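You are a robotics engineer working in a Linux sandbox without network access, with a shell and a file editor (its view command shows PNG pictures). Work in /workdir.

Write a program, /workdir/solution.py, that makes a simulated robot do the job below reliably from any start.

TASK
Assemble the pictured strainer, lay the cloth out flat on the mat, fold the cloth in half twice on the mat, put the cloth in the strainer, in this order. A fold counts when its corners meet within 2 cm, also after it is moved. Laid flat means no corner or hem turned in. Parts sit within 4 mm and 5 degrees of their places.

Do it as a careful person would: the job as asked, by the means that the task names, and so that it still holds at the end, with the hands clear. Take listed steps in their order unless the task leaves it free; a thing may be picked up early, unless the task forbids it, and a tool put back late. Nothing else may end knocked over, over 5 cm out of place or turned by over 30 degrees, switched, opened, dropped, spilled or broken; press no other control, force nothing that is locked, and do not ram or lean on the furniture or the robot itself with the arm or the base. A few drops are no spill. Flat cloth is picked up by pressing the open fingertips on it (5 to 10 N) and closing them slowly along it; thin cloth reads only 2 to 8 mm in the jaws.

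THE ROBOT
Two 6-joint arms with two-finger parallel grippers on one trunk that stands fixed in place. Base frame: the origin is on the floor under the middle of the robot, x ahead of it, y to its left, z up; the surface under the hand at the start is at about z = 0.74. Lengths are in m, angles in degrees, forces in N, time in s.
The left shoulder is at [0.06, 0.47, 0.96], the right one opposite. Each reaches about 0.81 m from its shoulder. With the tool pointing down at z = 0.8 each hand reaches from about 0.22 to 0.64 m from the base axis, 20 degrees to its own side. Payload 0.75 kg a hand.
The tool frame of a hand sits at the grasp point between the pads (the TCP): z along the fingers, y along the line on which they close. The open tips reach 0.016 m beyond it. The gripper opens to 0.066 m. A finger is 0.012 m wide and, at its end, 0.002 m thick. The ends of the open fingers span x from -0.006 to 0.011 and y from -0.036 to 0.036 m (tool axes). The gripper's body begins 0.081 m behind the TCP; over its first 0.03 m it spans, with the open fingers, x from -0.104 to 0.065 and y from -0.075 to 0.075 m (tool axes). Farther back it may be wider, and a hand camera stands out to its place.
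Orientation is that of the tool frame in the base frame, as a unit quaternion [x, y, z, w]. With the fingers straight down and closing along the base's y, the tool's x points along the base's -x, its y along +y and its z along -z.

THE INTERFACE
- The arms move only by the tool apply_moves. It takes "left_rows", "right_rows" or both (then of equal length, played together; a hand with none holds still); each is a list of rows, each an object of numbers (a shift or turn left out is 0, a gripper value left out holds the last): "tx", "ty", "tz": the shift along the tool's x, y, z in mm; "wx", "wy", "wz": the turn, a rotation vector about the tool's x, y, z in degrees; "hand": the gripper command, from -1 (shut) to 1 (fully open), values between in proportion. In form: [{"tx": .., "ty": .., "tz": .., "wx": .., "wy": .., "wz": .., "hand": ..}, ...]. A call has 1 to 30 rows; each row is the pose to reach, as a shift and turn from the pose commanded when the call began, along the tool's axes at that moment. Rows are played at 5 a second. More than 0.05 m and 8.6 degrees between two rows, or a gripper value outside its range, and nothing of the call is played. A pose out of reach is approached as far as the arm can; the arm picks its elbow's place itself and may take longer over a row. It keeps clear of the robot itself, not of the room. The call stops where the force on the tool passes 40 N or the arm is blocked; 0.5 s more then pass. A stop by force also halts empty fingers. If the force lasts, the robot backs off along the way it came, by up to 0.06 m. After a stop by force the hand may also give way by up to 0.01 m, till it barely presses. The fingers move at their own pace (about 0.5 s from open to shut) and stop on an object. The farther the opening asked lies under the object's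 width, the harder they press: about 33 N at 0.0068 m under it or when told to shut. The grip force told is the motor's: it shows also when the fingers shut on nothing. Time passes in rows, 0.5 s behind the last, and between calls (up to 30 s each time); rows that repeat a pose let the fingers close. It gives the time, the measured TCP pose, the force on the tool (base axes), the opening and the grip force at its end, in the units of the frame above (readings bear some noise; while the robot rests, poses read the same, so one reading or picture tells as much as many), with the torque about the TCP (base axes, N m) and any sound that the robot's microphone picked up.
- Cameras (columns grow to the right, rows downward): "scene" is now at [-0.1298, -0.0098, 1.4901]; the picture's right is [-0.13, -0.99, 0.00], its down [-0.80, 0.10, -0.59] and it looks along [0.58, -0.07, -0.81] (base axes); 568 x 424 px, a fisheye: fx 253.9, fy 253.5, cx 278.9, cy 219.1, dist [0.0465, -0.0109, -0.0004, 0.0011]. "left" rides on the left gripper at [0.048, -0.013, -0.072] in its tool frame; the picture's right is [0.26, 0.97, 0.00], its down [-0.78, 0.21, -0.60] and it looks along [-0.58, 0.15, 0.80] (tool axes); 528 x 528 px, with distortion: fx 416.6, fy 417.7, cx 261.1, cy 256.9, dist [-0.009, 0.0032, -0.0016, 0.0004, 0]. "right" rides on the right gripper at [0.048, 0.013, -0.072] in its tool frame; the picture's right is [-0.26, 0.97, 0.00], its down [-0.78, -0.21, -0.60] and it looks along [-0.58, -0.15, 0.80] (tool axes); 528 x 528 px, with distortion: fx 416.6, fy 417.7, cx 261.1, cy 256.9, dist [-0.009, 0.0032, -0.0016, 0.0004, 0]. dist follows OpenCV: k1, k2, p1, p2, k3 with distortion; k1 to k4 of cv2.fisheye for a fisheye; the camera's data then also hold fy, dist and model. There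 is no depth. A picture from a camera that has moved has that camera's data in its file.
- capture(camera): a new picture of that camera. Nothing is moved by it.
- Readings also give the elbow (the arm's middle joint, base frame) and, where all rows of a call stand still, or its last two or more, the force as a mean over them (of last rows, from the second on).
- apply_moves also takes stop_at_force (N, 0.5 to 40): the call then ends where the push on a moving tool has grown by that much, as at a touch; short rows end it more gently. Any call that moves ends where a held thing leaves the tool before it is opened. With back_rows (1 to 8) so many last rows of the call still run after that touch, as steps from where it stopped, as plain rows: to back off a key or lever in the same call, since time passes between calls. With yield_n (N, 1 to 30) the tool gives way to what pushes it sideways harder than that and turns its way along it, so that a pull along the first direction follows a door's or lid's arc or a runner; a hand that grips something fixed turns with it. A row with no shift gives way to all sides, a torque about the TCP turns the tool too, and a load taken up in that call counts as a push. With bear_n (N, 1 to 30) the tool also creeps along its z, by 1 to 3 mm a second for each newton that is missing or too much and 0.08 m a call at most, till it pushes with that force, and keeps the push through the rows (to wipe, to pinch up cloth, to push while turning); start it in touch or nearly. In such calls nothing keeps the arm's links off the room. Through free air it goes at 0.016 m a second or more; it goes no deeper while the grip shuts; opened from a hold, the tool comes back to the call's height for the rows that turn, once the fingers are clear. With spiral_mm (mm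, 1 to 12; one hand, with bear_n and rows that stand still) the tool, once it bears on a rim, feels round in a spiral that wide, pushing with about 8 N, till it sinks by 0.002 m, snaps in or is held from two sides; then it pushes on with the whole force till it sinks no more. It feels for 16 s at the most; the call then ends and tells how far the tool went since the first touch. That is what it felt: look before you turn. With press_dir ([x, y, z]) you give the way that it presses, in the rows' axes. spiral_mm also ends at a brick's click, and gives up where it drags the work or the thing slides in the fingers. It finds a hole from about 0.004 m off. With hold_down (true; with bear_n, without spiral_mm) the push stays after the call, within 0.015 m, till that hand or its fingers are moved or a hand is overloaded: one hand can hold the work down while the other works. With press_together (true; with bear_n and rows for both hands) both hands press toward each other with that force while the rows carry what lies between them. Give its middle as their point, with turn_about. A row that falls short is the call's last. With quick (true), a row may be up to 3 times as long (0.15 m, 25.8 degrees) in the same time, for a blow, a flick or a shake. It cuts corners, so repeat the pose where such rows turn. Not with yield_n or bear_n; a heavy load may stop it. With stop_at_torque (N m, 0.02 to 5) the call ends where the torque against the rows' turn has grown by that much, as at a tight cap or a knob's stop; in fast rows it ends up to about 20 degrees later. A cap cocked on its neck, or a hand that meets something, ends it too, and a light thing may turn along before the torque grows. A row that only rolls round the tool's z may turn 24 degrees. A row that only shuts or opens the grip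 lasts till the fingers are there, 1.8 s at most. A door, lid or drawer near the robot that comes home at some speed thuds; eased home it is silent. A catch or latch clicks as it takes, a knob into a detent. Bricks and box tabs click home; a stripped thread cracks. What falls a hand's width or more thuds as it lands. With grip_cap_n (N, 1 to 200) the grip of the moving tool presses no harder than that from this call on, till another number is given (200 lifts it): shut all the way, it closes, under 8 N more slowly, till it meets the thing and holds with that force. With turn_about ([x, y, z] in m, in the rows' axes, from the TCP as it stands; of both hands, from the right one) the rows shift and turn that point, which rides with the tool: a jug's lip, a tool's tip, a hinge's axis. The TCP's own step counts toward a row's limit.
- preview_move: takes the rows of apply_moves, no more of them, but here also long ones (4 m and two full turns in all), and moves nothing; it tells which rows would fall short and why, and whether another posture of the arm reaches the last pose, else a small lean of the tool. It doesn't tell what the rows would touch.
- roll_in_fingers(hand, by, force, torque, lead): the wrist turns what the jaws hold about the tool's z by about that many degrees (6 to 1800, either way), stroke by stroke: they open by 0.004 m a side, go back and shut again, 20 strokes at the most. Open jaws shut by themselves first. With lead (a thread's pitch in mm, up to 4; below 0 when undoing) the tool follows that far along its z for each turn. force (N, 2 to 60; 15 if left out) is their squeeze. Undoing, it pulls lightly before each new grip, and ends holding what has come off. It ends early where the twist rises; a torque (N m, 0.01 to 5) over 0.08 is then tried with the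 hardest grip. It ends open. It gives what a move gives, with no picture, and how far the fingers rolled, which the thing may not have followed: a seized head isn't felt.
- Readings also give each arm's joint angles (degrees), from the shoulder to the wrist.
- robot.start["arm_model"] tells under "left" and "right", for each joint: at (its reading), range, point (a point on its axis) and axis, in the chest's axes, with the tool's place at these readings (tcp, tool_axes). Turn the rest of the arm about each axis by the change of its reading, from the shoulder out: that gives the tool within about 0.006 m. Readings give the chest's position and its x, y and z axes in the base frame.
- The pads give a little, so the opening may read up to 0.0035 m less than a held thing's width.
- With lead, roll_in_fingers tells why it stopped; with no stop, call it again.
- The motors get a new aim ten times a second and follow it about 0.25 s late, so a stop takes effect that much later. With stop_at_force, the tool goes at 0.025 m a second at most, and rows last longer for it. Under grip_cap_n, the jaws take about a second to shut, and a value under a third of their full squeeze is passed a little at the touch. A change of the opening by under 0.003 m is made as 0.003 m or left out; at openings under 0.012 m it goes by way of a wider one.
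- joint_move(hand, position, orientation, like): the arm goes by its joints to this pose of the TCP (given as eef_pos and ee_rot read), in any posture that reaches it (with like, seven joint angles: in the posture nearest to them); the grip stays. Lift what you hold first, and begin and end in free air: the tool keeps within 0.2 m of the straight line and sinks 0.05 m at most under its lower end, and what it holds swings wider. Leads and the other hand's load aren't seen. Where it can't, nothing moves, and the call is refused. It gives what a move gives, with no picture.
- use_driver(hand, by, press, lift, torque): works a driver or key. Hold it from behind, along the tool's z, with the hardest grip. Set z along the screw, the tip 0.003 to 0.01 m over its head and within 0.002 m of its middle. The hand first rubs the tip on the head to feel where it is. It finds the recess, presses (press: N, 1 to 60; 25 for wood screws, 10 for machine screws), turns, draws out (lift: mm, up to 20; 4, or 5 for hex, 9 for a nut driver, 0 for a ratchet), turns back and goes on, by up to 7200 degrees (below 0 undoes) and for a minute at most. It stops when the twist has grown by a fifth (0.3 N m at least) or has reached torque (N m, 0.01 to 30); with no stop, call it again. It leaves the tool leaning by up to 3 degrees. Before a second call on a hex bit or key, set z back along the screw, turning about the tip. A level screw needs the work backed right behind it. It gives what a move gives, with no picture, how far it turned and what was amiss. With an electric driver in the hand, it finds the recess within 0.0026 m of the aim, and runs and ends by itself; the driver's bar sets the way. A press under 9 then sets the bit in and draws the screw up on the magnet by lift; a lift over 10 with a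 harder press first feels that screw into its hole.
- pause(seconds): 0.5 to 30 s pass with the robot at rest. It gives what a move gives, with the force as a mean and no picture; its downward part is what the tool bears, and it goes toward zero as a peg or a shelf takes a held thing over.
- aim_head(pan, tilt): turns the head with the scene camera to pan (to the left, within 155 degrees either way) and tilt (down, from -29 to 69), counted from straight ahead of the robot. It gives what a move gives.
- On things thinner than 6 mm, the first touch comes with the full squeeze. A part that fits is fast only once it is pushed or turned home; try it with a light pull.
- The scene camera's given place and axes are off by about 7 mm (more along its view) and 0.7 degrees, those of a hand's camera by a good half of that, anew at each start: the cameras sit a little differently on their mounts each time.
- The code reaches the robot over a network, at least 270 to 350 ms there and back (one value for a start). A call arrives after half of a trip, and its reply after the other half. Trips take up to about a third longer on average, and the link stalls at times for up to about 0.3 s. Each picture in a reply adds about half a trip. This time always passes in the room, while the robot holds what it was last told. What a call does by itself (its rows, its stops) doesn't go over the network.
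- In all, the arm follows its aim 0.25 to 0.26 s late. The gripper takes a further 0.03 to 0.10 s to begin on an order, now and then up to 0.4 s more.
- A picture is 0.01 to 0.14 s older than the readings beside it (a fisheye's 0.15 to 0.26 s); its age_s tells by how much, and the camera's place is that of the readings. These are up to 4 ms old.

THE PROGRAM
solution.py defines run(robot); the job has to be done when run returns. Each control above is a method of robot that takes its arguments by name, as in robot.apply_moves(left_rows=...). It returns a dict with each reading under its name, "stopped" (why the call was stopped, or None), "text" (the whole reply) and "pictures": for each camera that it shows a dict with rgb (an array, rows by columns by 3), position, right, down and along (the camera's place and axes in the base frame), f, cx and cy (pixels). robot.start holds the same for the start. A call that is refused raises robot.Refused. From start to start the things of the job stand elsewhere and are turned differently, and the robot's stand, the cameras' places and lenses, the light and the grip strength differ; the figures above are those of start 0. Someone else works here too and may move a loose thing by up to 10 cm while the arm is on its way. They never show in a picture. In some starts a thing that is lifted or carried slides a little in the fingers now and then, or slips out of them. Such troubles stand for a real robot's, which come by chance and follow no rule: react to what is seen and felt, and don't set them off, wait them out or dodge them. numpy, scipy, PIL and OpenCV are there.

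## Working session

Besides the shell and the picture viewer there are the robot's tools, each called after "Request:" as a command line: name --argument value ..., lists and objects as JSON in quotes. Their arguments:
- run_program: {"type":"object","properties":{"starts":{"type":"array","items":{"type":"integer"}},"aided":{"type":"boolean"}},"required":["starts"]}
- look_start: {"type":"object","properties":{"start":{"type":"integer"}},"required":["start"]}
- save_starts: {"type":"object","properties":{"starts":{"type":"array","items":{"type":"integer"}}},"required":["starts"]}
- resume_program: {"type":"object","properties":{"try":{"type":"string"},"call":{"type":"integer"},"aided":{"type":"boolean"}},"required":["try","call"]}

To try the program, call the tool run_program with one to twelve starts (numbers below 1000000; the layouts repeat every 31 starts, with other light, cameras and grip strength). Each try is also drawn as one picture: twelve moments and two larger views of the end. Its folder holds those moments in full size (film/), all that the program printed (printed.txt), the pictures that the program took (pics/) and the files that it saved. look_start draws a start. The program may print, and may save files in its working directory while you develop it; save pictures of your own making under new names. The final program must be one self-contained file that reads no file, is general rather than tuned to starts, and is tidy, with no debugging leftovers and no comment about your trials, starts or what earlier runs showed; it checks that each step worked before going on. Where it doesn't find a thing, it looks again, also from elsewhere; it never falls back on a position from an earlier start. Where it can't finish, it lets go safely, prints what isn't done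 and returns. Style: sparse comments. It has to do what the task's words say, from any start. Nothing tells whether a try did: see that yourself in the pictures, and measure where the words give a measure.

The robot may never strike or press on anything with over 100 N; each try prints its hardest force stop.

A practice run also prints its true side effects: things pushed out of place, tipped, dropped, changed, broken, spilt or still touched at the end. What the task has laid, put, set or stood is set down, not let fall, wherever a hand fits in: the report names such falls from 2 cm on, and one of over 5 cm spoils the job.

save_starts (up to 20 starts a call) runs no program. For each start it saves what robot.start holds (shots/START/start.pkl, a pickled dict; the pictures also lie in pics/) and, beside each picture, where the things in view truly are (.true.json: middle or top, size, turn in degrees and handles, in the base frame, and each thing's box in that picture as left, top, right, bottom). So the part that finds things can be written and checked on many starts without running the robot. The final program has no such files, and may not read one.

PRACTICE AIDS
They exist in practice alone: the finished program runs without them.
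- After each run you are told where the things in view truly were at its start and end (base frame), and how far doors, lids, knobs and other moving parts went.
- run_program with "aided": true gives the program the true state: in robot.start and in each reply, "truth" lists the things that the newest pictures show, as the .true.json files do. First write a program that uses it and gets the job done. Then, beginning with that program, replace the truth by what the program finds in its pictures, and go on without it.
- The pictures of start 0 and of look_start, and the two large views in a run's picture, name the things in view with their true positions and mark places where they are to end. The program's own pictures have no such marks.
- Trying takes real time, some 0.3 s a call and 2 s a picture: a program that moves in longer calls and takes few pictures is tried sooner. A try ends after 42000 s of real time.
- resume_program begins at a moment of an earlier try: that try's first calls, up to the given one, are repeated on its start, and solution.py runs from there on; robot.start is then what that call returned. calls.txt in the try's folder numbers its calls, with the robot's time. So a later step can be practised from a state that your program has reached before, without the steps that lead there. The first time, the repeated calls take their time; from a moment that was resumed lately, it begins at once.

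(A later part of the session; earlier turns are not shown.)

```bash
cd /workdir && ls && wc -l src/*.py && cat build.py && cat src/10_core.py
```

```text
an1.py
an10.py
an11.py
an12.py
an13.py
an14.py
an15.py
an16.py
an17.py
an18.py
an2.py
an3.py
an4.py
an5.py
an6.py
an7.py
an8.py
an9.py
ba.py
build.py
calls.py
cv1.py
draw
dry.py
dry2.py
dry3.py
dry4.py
dry5.py
exp
fit1.py
fit2.py
geo.py
kin.py
mont.py
pics
pv.py
replay.py
runs
shots
show_truth.py
snap.py
solution.py
sp.py
src
src_v008
src_v009
src_v018
src_v019
start0
state
sumr.py
sv.py
t1.py
t2.py
t3.py
t4.py
t5.py
t6.py
t7.py
t8.py
t9.py
t_rails.py
v
x_base.py
zc.py
   219 src/10_core.py
   143 src/15_shapes.py
   369 src/20_arm.py
   135 src/30_calibration.py
   132 src/40_parts.py
   345 src/50_assembly.py
   147 src/60_cloth_vision.py
   271 src/70_cloth.py
   309 src/75_steps.py
   205 src/85_dbg.py
  2275 total
"""build.py MAIN [final | RUN:CALL...]: concatenates src/ with the given main into solution.py; starts embed stored calibrations"""
import sys,glob,re,pickle,zlib,base64
main=sys.argv[1]; final=sys.argv[2:]==['final']
parts=[f for f in sorted(glob.glob('/workdir/src/[0-8]*.py')) if not(final and 'dbg' in f)]+main.split('+')
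s=''.join(open(f).read() for f in parts)
if final: s=''.join(l for l in s.splitlines(True) if not l.rstrip().endswith('# DBG')); s=re.sub(r'\n{4,}','\n\n\n',s).rstrip()+'\n'
else:
    states={}
    for spec in sys.argv[2:]:
        run,call=spec.split(':'); t=[float(l.split()[1]) for l in open(f'/workdir/runs/{run}/calls.txt') if l.split()[0]==call][0]
        states[t]=pickle.load(open(f"/workdir/state/{re.search(r'start([0-9]+)',run)[1]}.pkl",'rb'))[1]
    s+='\n\nrun = recorded(run)\nSTATES = '+repr(base64.b64encode(zlib.compress(pickle.dumps(states))).decode())+'\n'
open('/workdir/solution.py','w').write(s); compile(s,'solution.py','exec')
"""Assemble the strainer, lay the cloth flat, fold it twice and put it in the strainer."""
import collections
import contextlib
import functools
import itertools

import cv2
import numpy as np
from scipy.ndimage import map_coordinates, maximum_filter1d
from scipy.spatial.transform import Rotation

TABLE = 0.74
MAT_TOP = TABLE + 0.004
UP = np.array([0.0, 0.0, 1.0])


class Failed(Exception):
    """A step that could not be completed."""


# ---------------------------------------------------------------- geometry

def unit(v):
    v = np.asarray(v, float)
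    return v / np.maximum(np.linalg.norm(v, axis=-1, keepdims=True), 1e-12)


def norm(v):
    return np.linalg.norm(v, axis=-1)


def turn(rotvec):
    return cv2.Rodrigues(np.asarray(rotvec, float))[0]


def rotvec(R):
    return Rotation.from_matrix(R).as_rotvec()


def spin(degrees):
    return turn(UP * np.radians(degrees))


def heading(v):
    return np.degrees(np.arctan2(v[1], v[0]))


def toward(degrees):
    return spin(degrees)[:, 0]


def wrap(degrees, period=360):
    return (degrees + period / 2) % period - period / 2


def at(p, z):
    return np.array([p[0], p[1], z], float)


def pose(p, R=np.eye(3)):
    T = np.eye(4)
    T[:3, :3], T[:3, 3] = R, p
    return T


def apply(T, points):
    return np.asarray(points, float) @ T[:3, :3].T + T[:3, 3]


def inverse(T):
    return pose(-T[:3, :3].T @ T[:3, 3], T[:3, :3].T)


def shifted(T, v):
    return pose(T[:3, 3] + v, T[:3, :3])


def backed(T, distance):
    return shifted(T, -T[:3, 2] * distance)


def nudged(T, x):
    """T shifted by x[:3] and turned about its own origin by x[3:], in base axes."""
    return pose(T[:3, 3] + x[:3], turn(x[3:]) @ T[:3, :3])


def difference(A, B):
    """The nudge that takes B to A."""
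    return np.r_[A[:3, 3] - B[:3, 3], rotvec(A[:3, :3] @ B[:3, :3].T)]


def orthonormal(M):
    U, _, V = np.linalg.svd(np.asarray(M, float))
    return U @ V


def tool_down(yaw, lean=0.0, lean_heading=None):
    """Fingers down, the hand camera looking along yaw; the tips then swung by lean toward lean_heading."""
    axis = np.cross(toward(yaw if lean_heading is None else lean_heading), UP)
    return turn(axis * np.radians(lean)) @ spin(yaw) @ np.diag([-1.0, 1.0, -1.0])


def least_squares(residuals, x, scale=1.0, steps=5):
    """Gauss-Newton with Cauchy weights; x is in units of its prior spread about zero."""
    x = np.array(x, float)
    for _ in range(steps):
        r = residuals(x)
        J = np.stack([(residuals(x + 1e-3 * e) - r) / 1e-3 for e in np.eye(len(x))], 1)
        w = 1 / (1 + (r / scale) ** 2)
        x -= np.linalg.solve(J.T @ (J * w[:, None]) + np.eye(len(x)), J.T @ (w * r) + x)
    return x


def disc(radius):
    size = 2 * int(round(radius)) + 1
    return cv2.getStructuringElement(cv2.MORPH_ELLIPSE, (size, size))


def blur(image, sigma):
    return cv2.GaussianBlur(np.asarray(image, np.float32), (0, 0), sigma)


def largest(mask):
    count, labels, stats, _ = cv2.connectedComponentsWithStats(mask.astype(np.uint8))
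    if count < 2:
        return np.zeros(mask.shape, bool)
    return labels == 1 + np.argmax(stats[1:, cv2.CC_STAT_AREA])


# ---------------------------------------------------------------- pictures

class View:
    """One picture with its lens, its pose T and colour features."""

    def __init__(self, picture, balance, hidden=None):
        self.raw = np.asarray(picture['rgb'])[..., :3]
        axes = np.array([picture['right'], picture['down'], picture['along']]).T
        self.given = self.T = pose(picture['position'], orthonormal(axes))
        self.f = np.array([picture['f'], picture.get('fy', picture['f'])])
        self.c = np.array([picture['cx'], picture['cy']])
        self.dist = np.array(picture['dist'], float)
        self.fisheye = picture['model'] == 'fisheye'
        self.hidden = np.zeros(self.raw.shape[:2], bool) if hidden is None else hidden
        self.develop(balance)

    def develop(self, balance):
        self.rgb = self.raw.astype(np.float32) * np.float32(balance)
        logs = np.log(blur(self.rgb, 0.5 if self.fisheye else 0.8) + 4)
        self.red = logs[..., 0] - logs[..., 1]
        self.blue = logs[..., 2] - logs[..., 1]
        self.light = logs[..., 1]
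        self.dark = self.raw.max(2) < 55

    @property
    def eye(self):
        return self.T[:3, 3]

    def project(self, points):
        X = (np.asarray(points, float) - self.eye) @ self.T[:3, :3]
        d = self.dist
        if self.fisheye:
            r = np.hypot(X[..., 0], X[..., 1]) + 1e-12
            t = np.arctan2(r, X[..., 2])
            gain = t * np.polyval([d[3], d[2], d[1], d[0], 1], t * t) / r
            return X[..., :2] * gain[..., None] * self.f + self.c
        z = np.maximum(X[..., 2], 1e-3)
        x, y = X[..., 0] / z, X[..., 1] / z
        r2 = np.minimum(x * x + y * y, 2)
        k = np.polyval([d[4], d[1], d[0], 1], r2)
        u = x * k + 2 * d[2] * x * y + d[3] * (r2 + 2 * x * x)
        v = y * k + 2 * d[3] * x * y + d[2] * (r2 + 2 * y * y)
        return np.stack([u, v], -1) * self.f + self.c

    def own_rays(self, pixels):
        K = np.array([[self.f[0], 0, self.c[0]], [0, self.f[1], self.c[1]], [0, 0, 1]])
        undistort = cv2.fisheye.undistortPoints if self.fisheye else cv2.undistortPoints
        flat = undistort(np.asarray(pixels, float).reshape(-1, 1, 2), K, self.dist).reshape(-1, 2)
        return np.c_[flat, np.ones(len(flat))]

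    def land(self, own_rays, z):
        rays = own_rays @ self.T[:3, :3].T
        return self.eye + rays * ((z - self.eye[2]) / rays[:, 2])[:, None]

    @staticmethod
    def sample(image, pixels, outside=0.0):
        return map_coordinates(np.asarray(image, np.float32), [pixels[..., 1], pixels[..., 0]], order=1, cval=outside)


class Plan:
    """A level grid onto which pictures are mapped; rows run along x, columns along y."""

    def __init__(self, centre, half_x, half_y, step):
        self.step = step
        self.origin = np.array([centre[0] - half_x, centre[1] - half_y])
        self.z = centre[2]
        self.shape = (int(round(2 * half_x / step)) + 1, int(round(2 * half_y / step)) + 1)
        self.points = self.place(np.stack(np.indices(self.shape), -1))

    def place(self, cells):
        xy = self.origin + np.asarray(cells) * self.step
        return np.concatenate([xy, np.full(xy.shape[:-1] + (1,), self.z)], -1)

    def cell(self, points):
        return (np.asarray(points)[..., :2] - self.origin) / self.step

    def map(self, view, *images):
        """The images on the grid, and last where the view sees it."""
        uv = view.project(self.points).astype(np.float32)
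        maps = [cv2.remap(np.asarray(i, np.float32), uv, None, cv2.INTER_LINEAR) for i in images + (~view.hidden,)]
        return maps[:-1] + [maps[-1] > 0.99]

    def read(self, image, points):
        return View.sample(image, self.cell(points)[..., ::-1])

    def box(self, mask):
        """Middle, side lengths and heading of the smallest rectangle round the mask."""
        centre, size, angle = cv2.minAreaRect(np.argwhere(mask).astype(np.float32))
        return self.place(centre), np.array(size) * self.step, angle
```

```bash
cd /workdir && cat src/20_arm.py
```

```text
# ---------------------------------------------------------------- arms

JOINTS = [0, 1, 3, 4, 5, 6]
FULL_OPEN = 0.066
TIP = 0.016
TRUNK_FRONT, TRUNK_TOP = 0.18, 1.09
# The soft joints: spring rates, sag per N m of gravity torque and half the friction band.
STIFFNESS = np.array([43.0, 265.0, 227.0, 10.4, 37.0, 10.4])
SAG = np.radians([0.0, 0.19, 0.22, 1.6, 0.6, 0.0])
BAND = np.radians([0.22, 0.58, 0.35, 0.08, 0.05, 0.2])
# Spread of the unknown errors: the arm's base pose, the joints' zeros and the camera's mount.
ERROR_SPREAD = np.r_[[0.005] * 3, [0.01] * 3, [0.015] * 3, [0.05] * 3, [0.003] * 3, [0.005] * 3]
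SAFE_HEIGHT = 0.87
FOREARM_RADIUS = 0.03
HAND = Shape([[(-8, -22, -30), (8, 22, 0)], [(-18, -46, -81), (18, 46, -30)], [(-35, -76, -102), (35, 76, -76)],
              [(-122, -25, -150), (0, 25, -100)], [(30, -27, -100), (65, 27, -66)], [(-35, -35, -230), (35, 35, -100)]],
             None, spacing=15)


def tips(T):
    return apply(T, [0, 0, TIP])


def hand_gap(A, B):
    return min(HAND.distance(A, apply(B, HAND.points)), HAND.distance(B, apply(A, HAND.points)))


def arm_gap(joints):
    """The least distance between the two arms' hands and forearms at these joint angles."""
    hands = [arm.tool(q) for arm, q in joints.items()]
    forearms = [np.linspace(*arm.chain(q)[1][[2, 4]], 20) for arm, q in joints.items()]
    return min(hand_gap(*hands), *(HAND.distance(T, line) - FOREARM_RADIUS for T, line in zip(hands, forearms[::-1])))


class Arm:
    """Kinematics, calibration and command state of one arm. Joint angles are as the motors read them."""

    def __init__(self, name, start):
        model = start['arm_model'][name]
        chest = np.array(start['chest position'])
        self.name = name
        self.side = 1 if name == 'left' else -1
        self.home = np.radians(model['at'])[JOINTS]
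        self.limits = np.radians(model['range'])[JOINTS]
        self.points = np.array(model['point'])[JOINTS] + chest
        self.axes = unit(np.array(model['axis'])[JOINTS])
        self.tcp = pose(np.array(model['tcp']) + chest, orthonormal(np.array(model['tool_axes']).T))
        self.shoulder = self.points[1]
        camera = View(start['pictures'][name], 1)
        self.given_mount, self.lens = inverse(self.tcp) @ camera.given, (camera.f, camera.c)
        self.set_errors(np.zeros(18))
        self.q = self.goal = self.aim = self.home.copy()
        self.lost = True
        self.way = np.zeros(6)
        self.bias = np.zeros(6)
        self.width = start[name + '_width']
        self.balance = np.ones(3)
        self.fingers = None

    def set_errors(self, errors):
        self.base = nudged(pose(self.shoulder), errors[:6]) @ pose(-self.shoulder)
        self.zeros = errors[6:12]
        self.mount = nudged(self.given_mount, errors[12:])

    def chain(self, q):
        R, t = np.eye(3), np.zeros(3)
        points, axes = np.empty((6, 3)), np.empty((6, 3))
        for i in range(6):
            points[i], axes[i] = R @ self.points[i] + t, R @ self.axes[i]
            Q = turn(axes[i] * (q[i] - self.home[i]))
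            R, t = Q @ R, Q @ (t - points[i]) + points[i]
        return pose(t, R) @ self.tcp, points, axes

    def jacobian(self, q):
        T, points, axes = self.chain(q)
        return T, np.r_[np.cross(axes, T[:3, 3] - points).T, axes.T]

    def solve(self, target, q):
        """Joint angles that put the nominal chain at the target, or None."""
        for _ in range(30):
            T, J = self.jacobian(q)
            error = difference(target, T)
            if np.abs(error).max() < 2e-5:
                return q
            step = np.linalg.solve(J.T @ J + 1e-6 * np.eye(6), J.T @ error)
            q = q + step * min(1, 0.6 / np.abs(step).max())
        return None

    def tool(self, q=None):
        """Where the tool truly is."""
        return self.base @ self.chain((self.q if q is None else q) + self.zeros)[0]

    def reach(self, T, near=None, margin=3.0):
        """Joint angles for a true tool pose, with the elbow up and clear of limits and singularities, or None."""
        target = inverse(self.base) @ T
        wrist = apply(target, [0, 0, -norm(self.points[4] - self.tcp[:3, 3])])
        if wrist[0] < TRUNK_FRONT and abs(wrist[1]) < 0.25 and wrist[2] < TRUNK_TOP:
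            return None
        wrist = wrist - self.shoulder
        if norm(wrist) > norm(self.points[2] - self.shoulder) + norm(self.points[4] - self.points[2]):
            return None
        if near is None:
            q = np.radians([heading(wrist) * self.axes[0, 2], 20, 95, 0, 50, 0])
            seed, _, axes = self.chain(q)
            q[5] = difference(target, seed)[3:] @ axes[5]
        else:
            q = near + self.zeros
        q = self.solve(target, q)
        if q is None:
            return None
        q = wrap(q, 2 * np.pi) - self.zeros
        low = np.maximum(self.limits[:, 0], np.radians([-180, -180, 22, -110, 8, -180]))
        high = np.minimum(self.limits[:, 1], np.radians([180, 180, 165, 110, 180, 180]))
        return q if np.all((q > low + np.radians(margin)) & (q < high - np.radians(margin))) else None

    def command(self, q, force):
        """The joint command that brings the arm to q against gravity and friction, and pushes with force."""
        T, points, axes = self.chain(q)
        masses = [((points[1] + points[2]) / 2, 0.8, 1), ((points[2] + points[4]) / 2, 0.7, 2),
                  (points[4] + 0.09 * T[:3, 2], 0.6, 5)]
        gravity = sum((np.cross(p - points, -9.8 * m * UP) * axes).sum(1) * (np.arange(6) <= last)
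                      for p, m, last in masses)
        torque = np.cross(axes, T[:3, 3] - points) @ force
        return q - SAG * gravity + BAND * self.way + self.bias + torque / STIFFNESS

    def read(self, reply):
        q = np.radians(reply[self.name + '_joint angles'])[JOINTS]
        T, J = self.jacobian(q)
        error = np.array(reply[self.name + '_eef_pos']) - T[:3, 3]
        self.q = q + J[:3].T @ np.linalg.solve(J[:3] @ J[:3].T + 0.01 * np.eye(3), error)
        self.width = reply[self.name + '_width']
        self.grip_force = reply[self.name + '_grasp_force']

    def bearing(self, p):
        return heading(np.asarray(p)[:2] - self.shoulder[:2])

    def drawn_in(self, T, distance):
        return shifted(T, -toward(self.bearing(T[:3, 3])) * distance)

    def leaned_out(self, R, p, degrees):
        return turn(np.cross(toward(self.bearing(p)), UP) * np.radians(degrees)) @ R

    def viewpoint(self, target, R, distance, pixel_row=-0.2):
        """The tool pose from which the hand camera sees the target, a little off the fingers' side of the picture."""
        ray = R @ self.mount[:3, :3] @ unit([0, pixel_row, 1])
        return pose(target - ray * distance - R @ self.mount[:3, 3], R)


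class Rig:
    """The robot: both arms, in true poses, and the cameras."""

    def __init__(self, robot):
        self.robot = robot
        self.left, self.right = self.arms = Arm('left', robot.start), Arm('right', robot.start)
        self.scene_error = np.zeros(6)
        self.scene_balance = np.ones(3)
        self.stopped = None
        self.holding = []

    def other(self, arm):
        return self.right if arm is self.left else self.left

    def take(self, reply):
        for arm in self.arms:
            arm.read(reply)
        self.stopped = reply['stopped'] or next((line for line in reply['text'].splitlines() if 'out of reach' in line), None)

    def look(self, arm=None):
        """A picture of the arm's hand camera, or of the scene camera."""
        name = arm.name if arm else 'scene'
        picture = self.robot.capture(camera=name)['pictures'][name]
        if arm is None:
            view = View(picture, self.scene_balance)
            view.T = nudged(view.given, self.scene_error)
        else:
            view = View(picture, arm.balance, arm.fingers)
            q = arm.solve(view.given @ inverse(arm.given_mount), arm.q)
            view.q = arm.q = arm.q if q is None else q
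            view.T = arm.tool() @ arm.mount
        view.arm = arm
        dbg_view(view)  # DBG
        return view

    def rise(self, arm, height, width=None):
        """Straight up, drawing in toward the shoulder if the arm would not reach."""
        T = arm.tool(arm.goal)
        for inward in np.arange(0, 0.2, 0.01):
            goal = arm.drawn_in(shifted(T, UP * height), inward)
            if arm.reach(goal, arm.goal) is not None:
                return self.move(arm, goal, step=0.025, width=width)

    def look_at(self, arm, target, yaw, lean, distance, pixel_row=-0.1):
        """A picture of the target from the reachable pose nearest to the wanted one."""
        for extra in (0, 4, 8, 12, 16, 20, 24, 28, 32, 36, 40, 45, 50, -8, -16, -24):
            R = arm.leaned_out(tool_down(yaw, lean), target, extra)
            T = arm.viewpoint(target, R, distance + 0.002 * max(extra, 0), pixel_row)
            if T[2, 3] > SAFE_HEIGHT and arm.reach(T, margin=4) is not None and self.way({arm: T}):
                self.go({arm: T})
                return [self.look(arm)]
        return []

    def rest(self, seconds):
        self.take(self.robot.pause(seconds=seconds))

    def sync(self, arm, q):
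        """Go to q by a joint move, after which the commanded pose is known."""
        arm.way, arm.bias = np.sign(q - arm.q), np.zeros(6)
        aim = arm.command(q, np.zeros(3))
        T = arm.chain(aim)[0]
        with contextlib.suppress(self.robot.Refused):
            self.take(self.robot.joint_move(hand=arm.name, position=T[:3, 3].tolist(),
                                            orientation=Rotation.from_matrix(T[:3, :3]).as_quat().tolist(),
                                            like=np.insert(np.degrees(aim), 2, 0.0).tolist()))
            arm.goal, arm.aim, arm.lost = q, aim, False

    def play(self, paths, widths=None, forces=None, **options):
        """Follow joint paths of equal length. Widths and forces may be given per arm, as one value or one per row."""
        count = len(next(iter(paths.values())))
        aims, grips = {}, {}
        for arm, path in paths.items():
            push = np.broadcast_to((forces or {}).get(arm, np.zeros(3)), (count, 3))
            aims[arm] = [arm.aim]
            for before, q, force in zip([arm.goal] + list(path), path, push):
                arm.way = np.where(np.abs(q - before) > np.radians(0.03), np.sign(q - before), arm.way)
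                aims[arm].append(arm.command(q, force))
            if (widths or {}).get(arm) is not None:
                grips[arm] = np.broadcast_to(widths[arm], count)
            arm.goal = path[-1]
        rows = []
        for i in range(count):
            steps = [difference(arm.chain(a[i + 1])[0], arm.chain(a[i])[0]) for arm, a in aims.items()]
            parts = int(max(max(norm(s[:3]) / 0.048, np.degrees(norm(s[3:])) / 8.3) for s in steps)) + 1
            rows += [(i, {arm: a[i] + (a[i + 1] - a[i]) * k / parts for arm, a in aims.items()})
                     for k in range(1, parts + 1)]
        for first in range(0, len(rows), 30):
            batch = rows[first:first + 30]
            call = {arm.name + '_rows': [self.row(arm, row[arm], grips[arm][i] if arm in grips else None)
                                         for i, row in batch] for arm in paths}
            self.take(self.robot.apply_moves(**call, **options))
            for arm in paths:
                arm.aim = batch[-1][1][arm]
            dbg_play(self, paths, forces, first + 30 >= len(rows))  # DBG
            if self.stopped:
                for arm in paths:
                    arm.goal, arm.lost, arm.bias = arm.q, True, np.zeros(6)
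                    arm.aim = arm.command(arm.q, np.zeros(3))
                return False
        return True

    @staticmethod
    def row(arm, aim, width):
        step = inverse(arm.chain(arm.aim)[0]) @ arm.chain(aim)[0]
        values = np.r_[step[:3, 3] * 1000, np.degrees(rotvec(step[:3, :3]))]
        row = dict(zip(('tx', 'ty', 'tz', 'wx', 'wy', 'wz'), values.tolist()))
        if width is not None:
            row['hand'] = float(np.clip(2 * width / FULL_OPEN - 1, -1, 1))
        return row

    @staticmethod
    def lines(routes, step, begin=None):
        """Joint paths along straight lines through each arm's poses, all arms passing them together."""
        paths = {arm: [begin[arm] if begin else arm.goal] for arm in routes}
        for leg in zip(*routes.values()):
            starts = [arm.tool(paths[arm][-1]) for arm in routes]
            moves = [difference(T, S) for T, S in zip(leg, starts)]
            count = int(max(max(norm(m[:3]) / step, np.degrees(norm(m[3:])) / 7) for m in moves)) + 1
            for arm, S, m in zip(routes, starts, moves):
                for k in range(1, count + 1):
                    T = nudged(S, m * k / count)
                    ways = (arm.reach(arm.drawn_in(T, inward), paths[arm][-1], margin=0) for inward in np.arange(0, 0.08, 0.003))
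                    q = next((q for q in ways if q is not None), None)
                    if q is None or np.abs(q - paths[arm][-1]).max() > 1:
                        raise Failed(f'the {arm.name} arm does not reach its way')
                    paths[arm].append(q)
        return {arm: path[1:] for arm, path in paths.items()}

    def follow(self, routes, step=0.035, **options):
        for arm, route in routes.items():
            arm.bias = arm.bias * np.exp(-norm(route[-1][:3, 3] - arm.tool(arm.goal)[:3, 3]) / 0.1)
        return self.play(self.lines(routes, step), **options)

    def move(self, arm, *poses, step=0.035, width=None, force=np.zeros(3), **options):
        return self.follow({arm: poses}, step, widths={arm: width}, forces={arm: force}, **options)

    def travel(self, goals, widths=None):
        """Free moves by the joints, for hands that are above the things on the table."""
        paths = {}
        for arm, T in goals.items():
            q = arm.reach(T, margin=0)
            if q is None:
                raise Failed(f'the {arm.name} arm does not reach its goal')
            if arm.lost:
                self.sync(arm, arm.q)
            paths[arm], arm.bias = q, np.zeros(6)
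        count = 1
        for arm, q in paths.items():
            marks = [arm.tool(arm.goal + (q - arm.goal) * t) for t in np.linspace(0, 1, 9)]
            moves = np.array([difference(b, a) for a, b in zip(marks, marks[1:])])
            count = max(count, int(8 * max(norm(moves[:, :3]).max() / 0.044, np.degrees(norm(moves[:, 3:]).max()) / 7.8)) + 1)
        return self.play({arm: np.linspace(arm.goal, q, count + 1)[1:] for arm, q in paths.items()},
                         widths if isinstance(widths, dict) else dict.fromkeys(paths, widths))

    def way(self, goals):
        """Stages of free moves to the goals in which the arms keep apart, or None."""
        def apart(stages):
            joints = [{arm: arm.goal for arm in self.arms}]
            for stage in stages:
                joints.append(joints[-1] | {arm: arm.reach(T, margin=0) for arm, T in stage.items()})
            return all(q is not None for qs in joints for q in qs.values()) and all(
                arm_gap({arm: a[arm] + (b[arm] - a[arm]) * t for arm in a}) > least
                for a, b in zip(joints, joints[1:]) for t in np.linspace(0.1, 1, 12))

        least = min(0.008, arm_gap({arm: arm.goal for arm in self.arms}))
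        free = [arm for arm in self.arms if arm not in self.holding]
        back = {arm: shifted(arm.tool(arm.goal), [0, 0.09 * arm.side, 0.01]) for arm in free}
        short = {arm: shifted(T, [0, 0.09 * arm.side, 0.01]) for arm, T in goals.items()}
        parked = {arm: self.parked(arm) for arm in free}
        ways = [[goals], [short, goals], [back, goals], [back, short, goals], [parked, goals], [back, parked, goals],
                [parked, short, goals]]
        return next(filter(apart, ways), None)

    def go(self, goals, widths=FULL_OPEN):
        """Free moves at a safe height; a free arm makes room."""
        for _ in range(3):
            for arm in self.arms:
                if arm not in self.holding and tips(arm.tool())[2] < SAFE_HEIGHT - 0.025:
                    self.rise(arm, SAFE_HEIGHT - tips(arm.tool(arm.goal))[2])
            way = self.way(goals)
            dbg('NO WAY') if not way else None  # DBG
            if way and all(self.travel(stage, widths) for stage in way):
                return
            for arm in set(self.arms) - set(self.holding):
                with contextlib.suppress(Failed):
                    self.move(arm, shifted(arm.tool(arm.goal), [0, 0.05 * arm.side, 0]))
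        raise Failed('the hands are in each other\'s way')

    def settle(self, arms, tolerance=0.001, turn_tolerance=0.5, tries=4):
        """Correct what sag and friction have left between the arms and their goals."""
        for _ in range(tries):
            off = [arm for arm in arms if not self.arrived(arm, tolerance, turn_tolerance)]
            if not off:
                return True
            for arm in off:
                error = arm.goal - arm.q
                error[np.abs(error) < np.radians([0.05, 0.05, 0.05, 0.12, 0.08, 0.25])] = 0
                arm.way = np.where(error * arm.way > 0, arm.way, np.where(error == 0, arm.way, np.sign(error) * 0.9))
                arm.bias = arm.bias + 0.7 * np.clip(error, -0.04, 0.04)
            self.play({arm: [arm.goal] for arm in off})
        return all(self.arrived(arm, tolerance, turn_tolerance) for arm in arms)

    @staticmethod
    def arrived(arm, tolerance, turn_tolerance):
        error = difference(arm.tool(arm.goal), arm.tool())
        return norm(error[:3]) < tolerance and np.degrees(norm(error[3:])) < turn_tolerance

    def grip(self, arms, width, force=np.zeros(3), **options):
        return self.play({arm: [arm.goal] for arm in arms}, {arm: width for arm in arms},
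                         {arm: force for arm in arms}, **options)

    @staticmethod
    def parked(arm):
        return pose([0.34, 0.56 * arm.side, 0.98], tool_down(0))

    def park(self, *arms):
        away = [arm for arm in arms or self.arms if norm(difference(arm.tool(), self.parked(arm))) > 0.05 or arm.width < 0.06]
        if away:
            self.go({arm: self.parked(arm) for arm in away})
```

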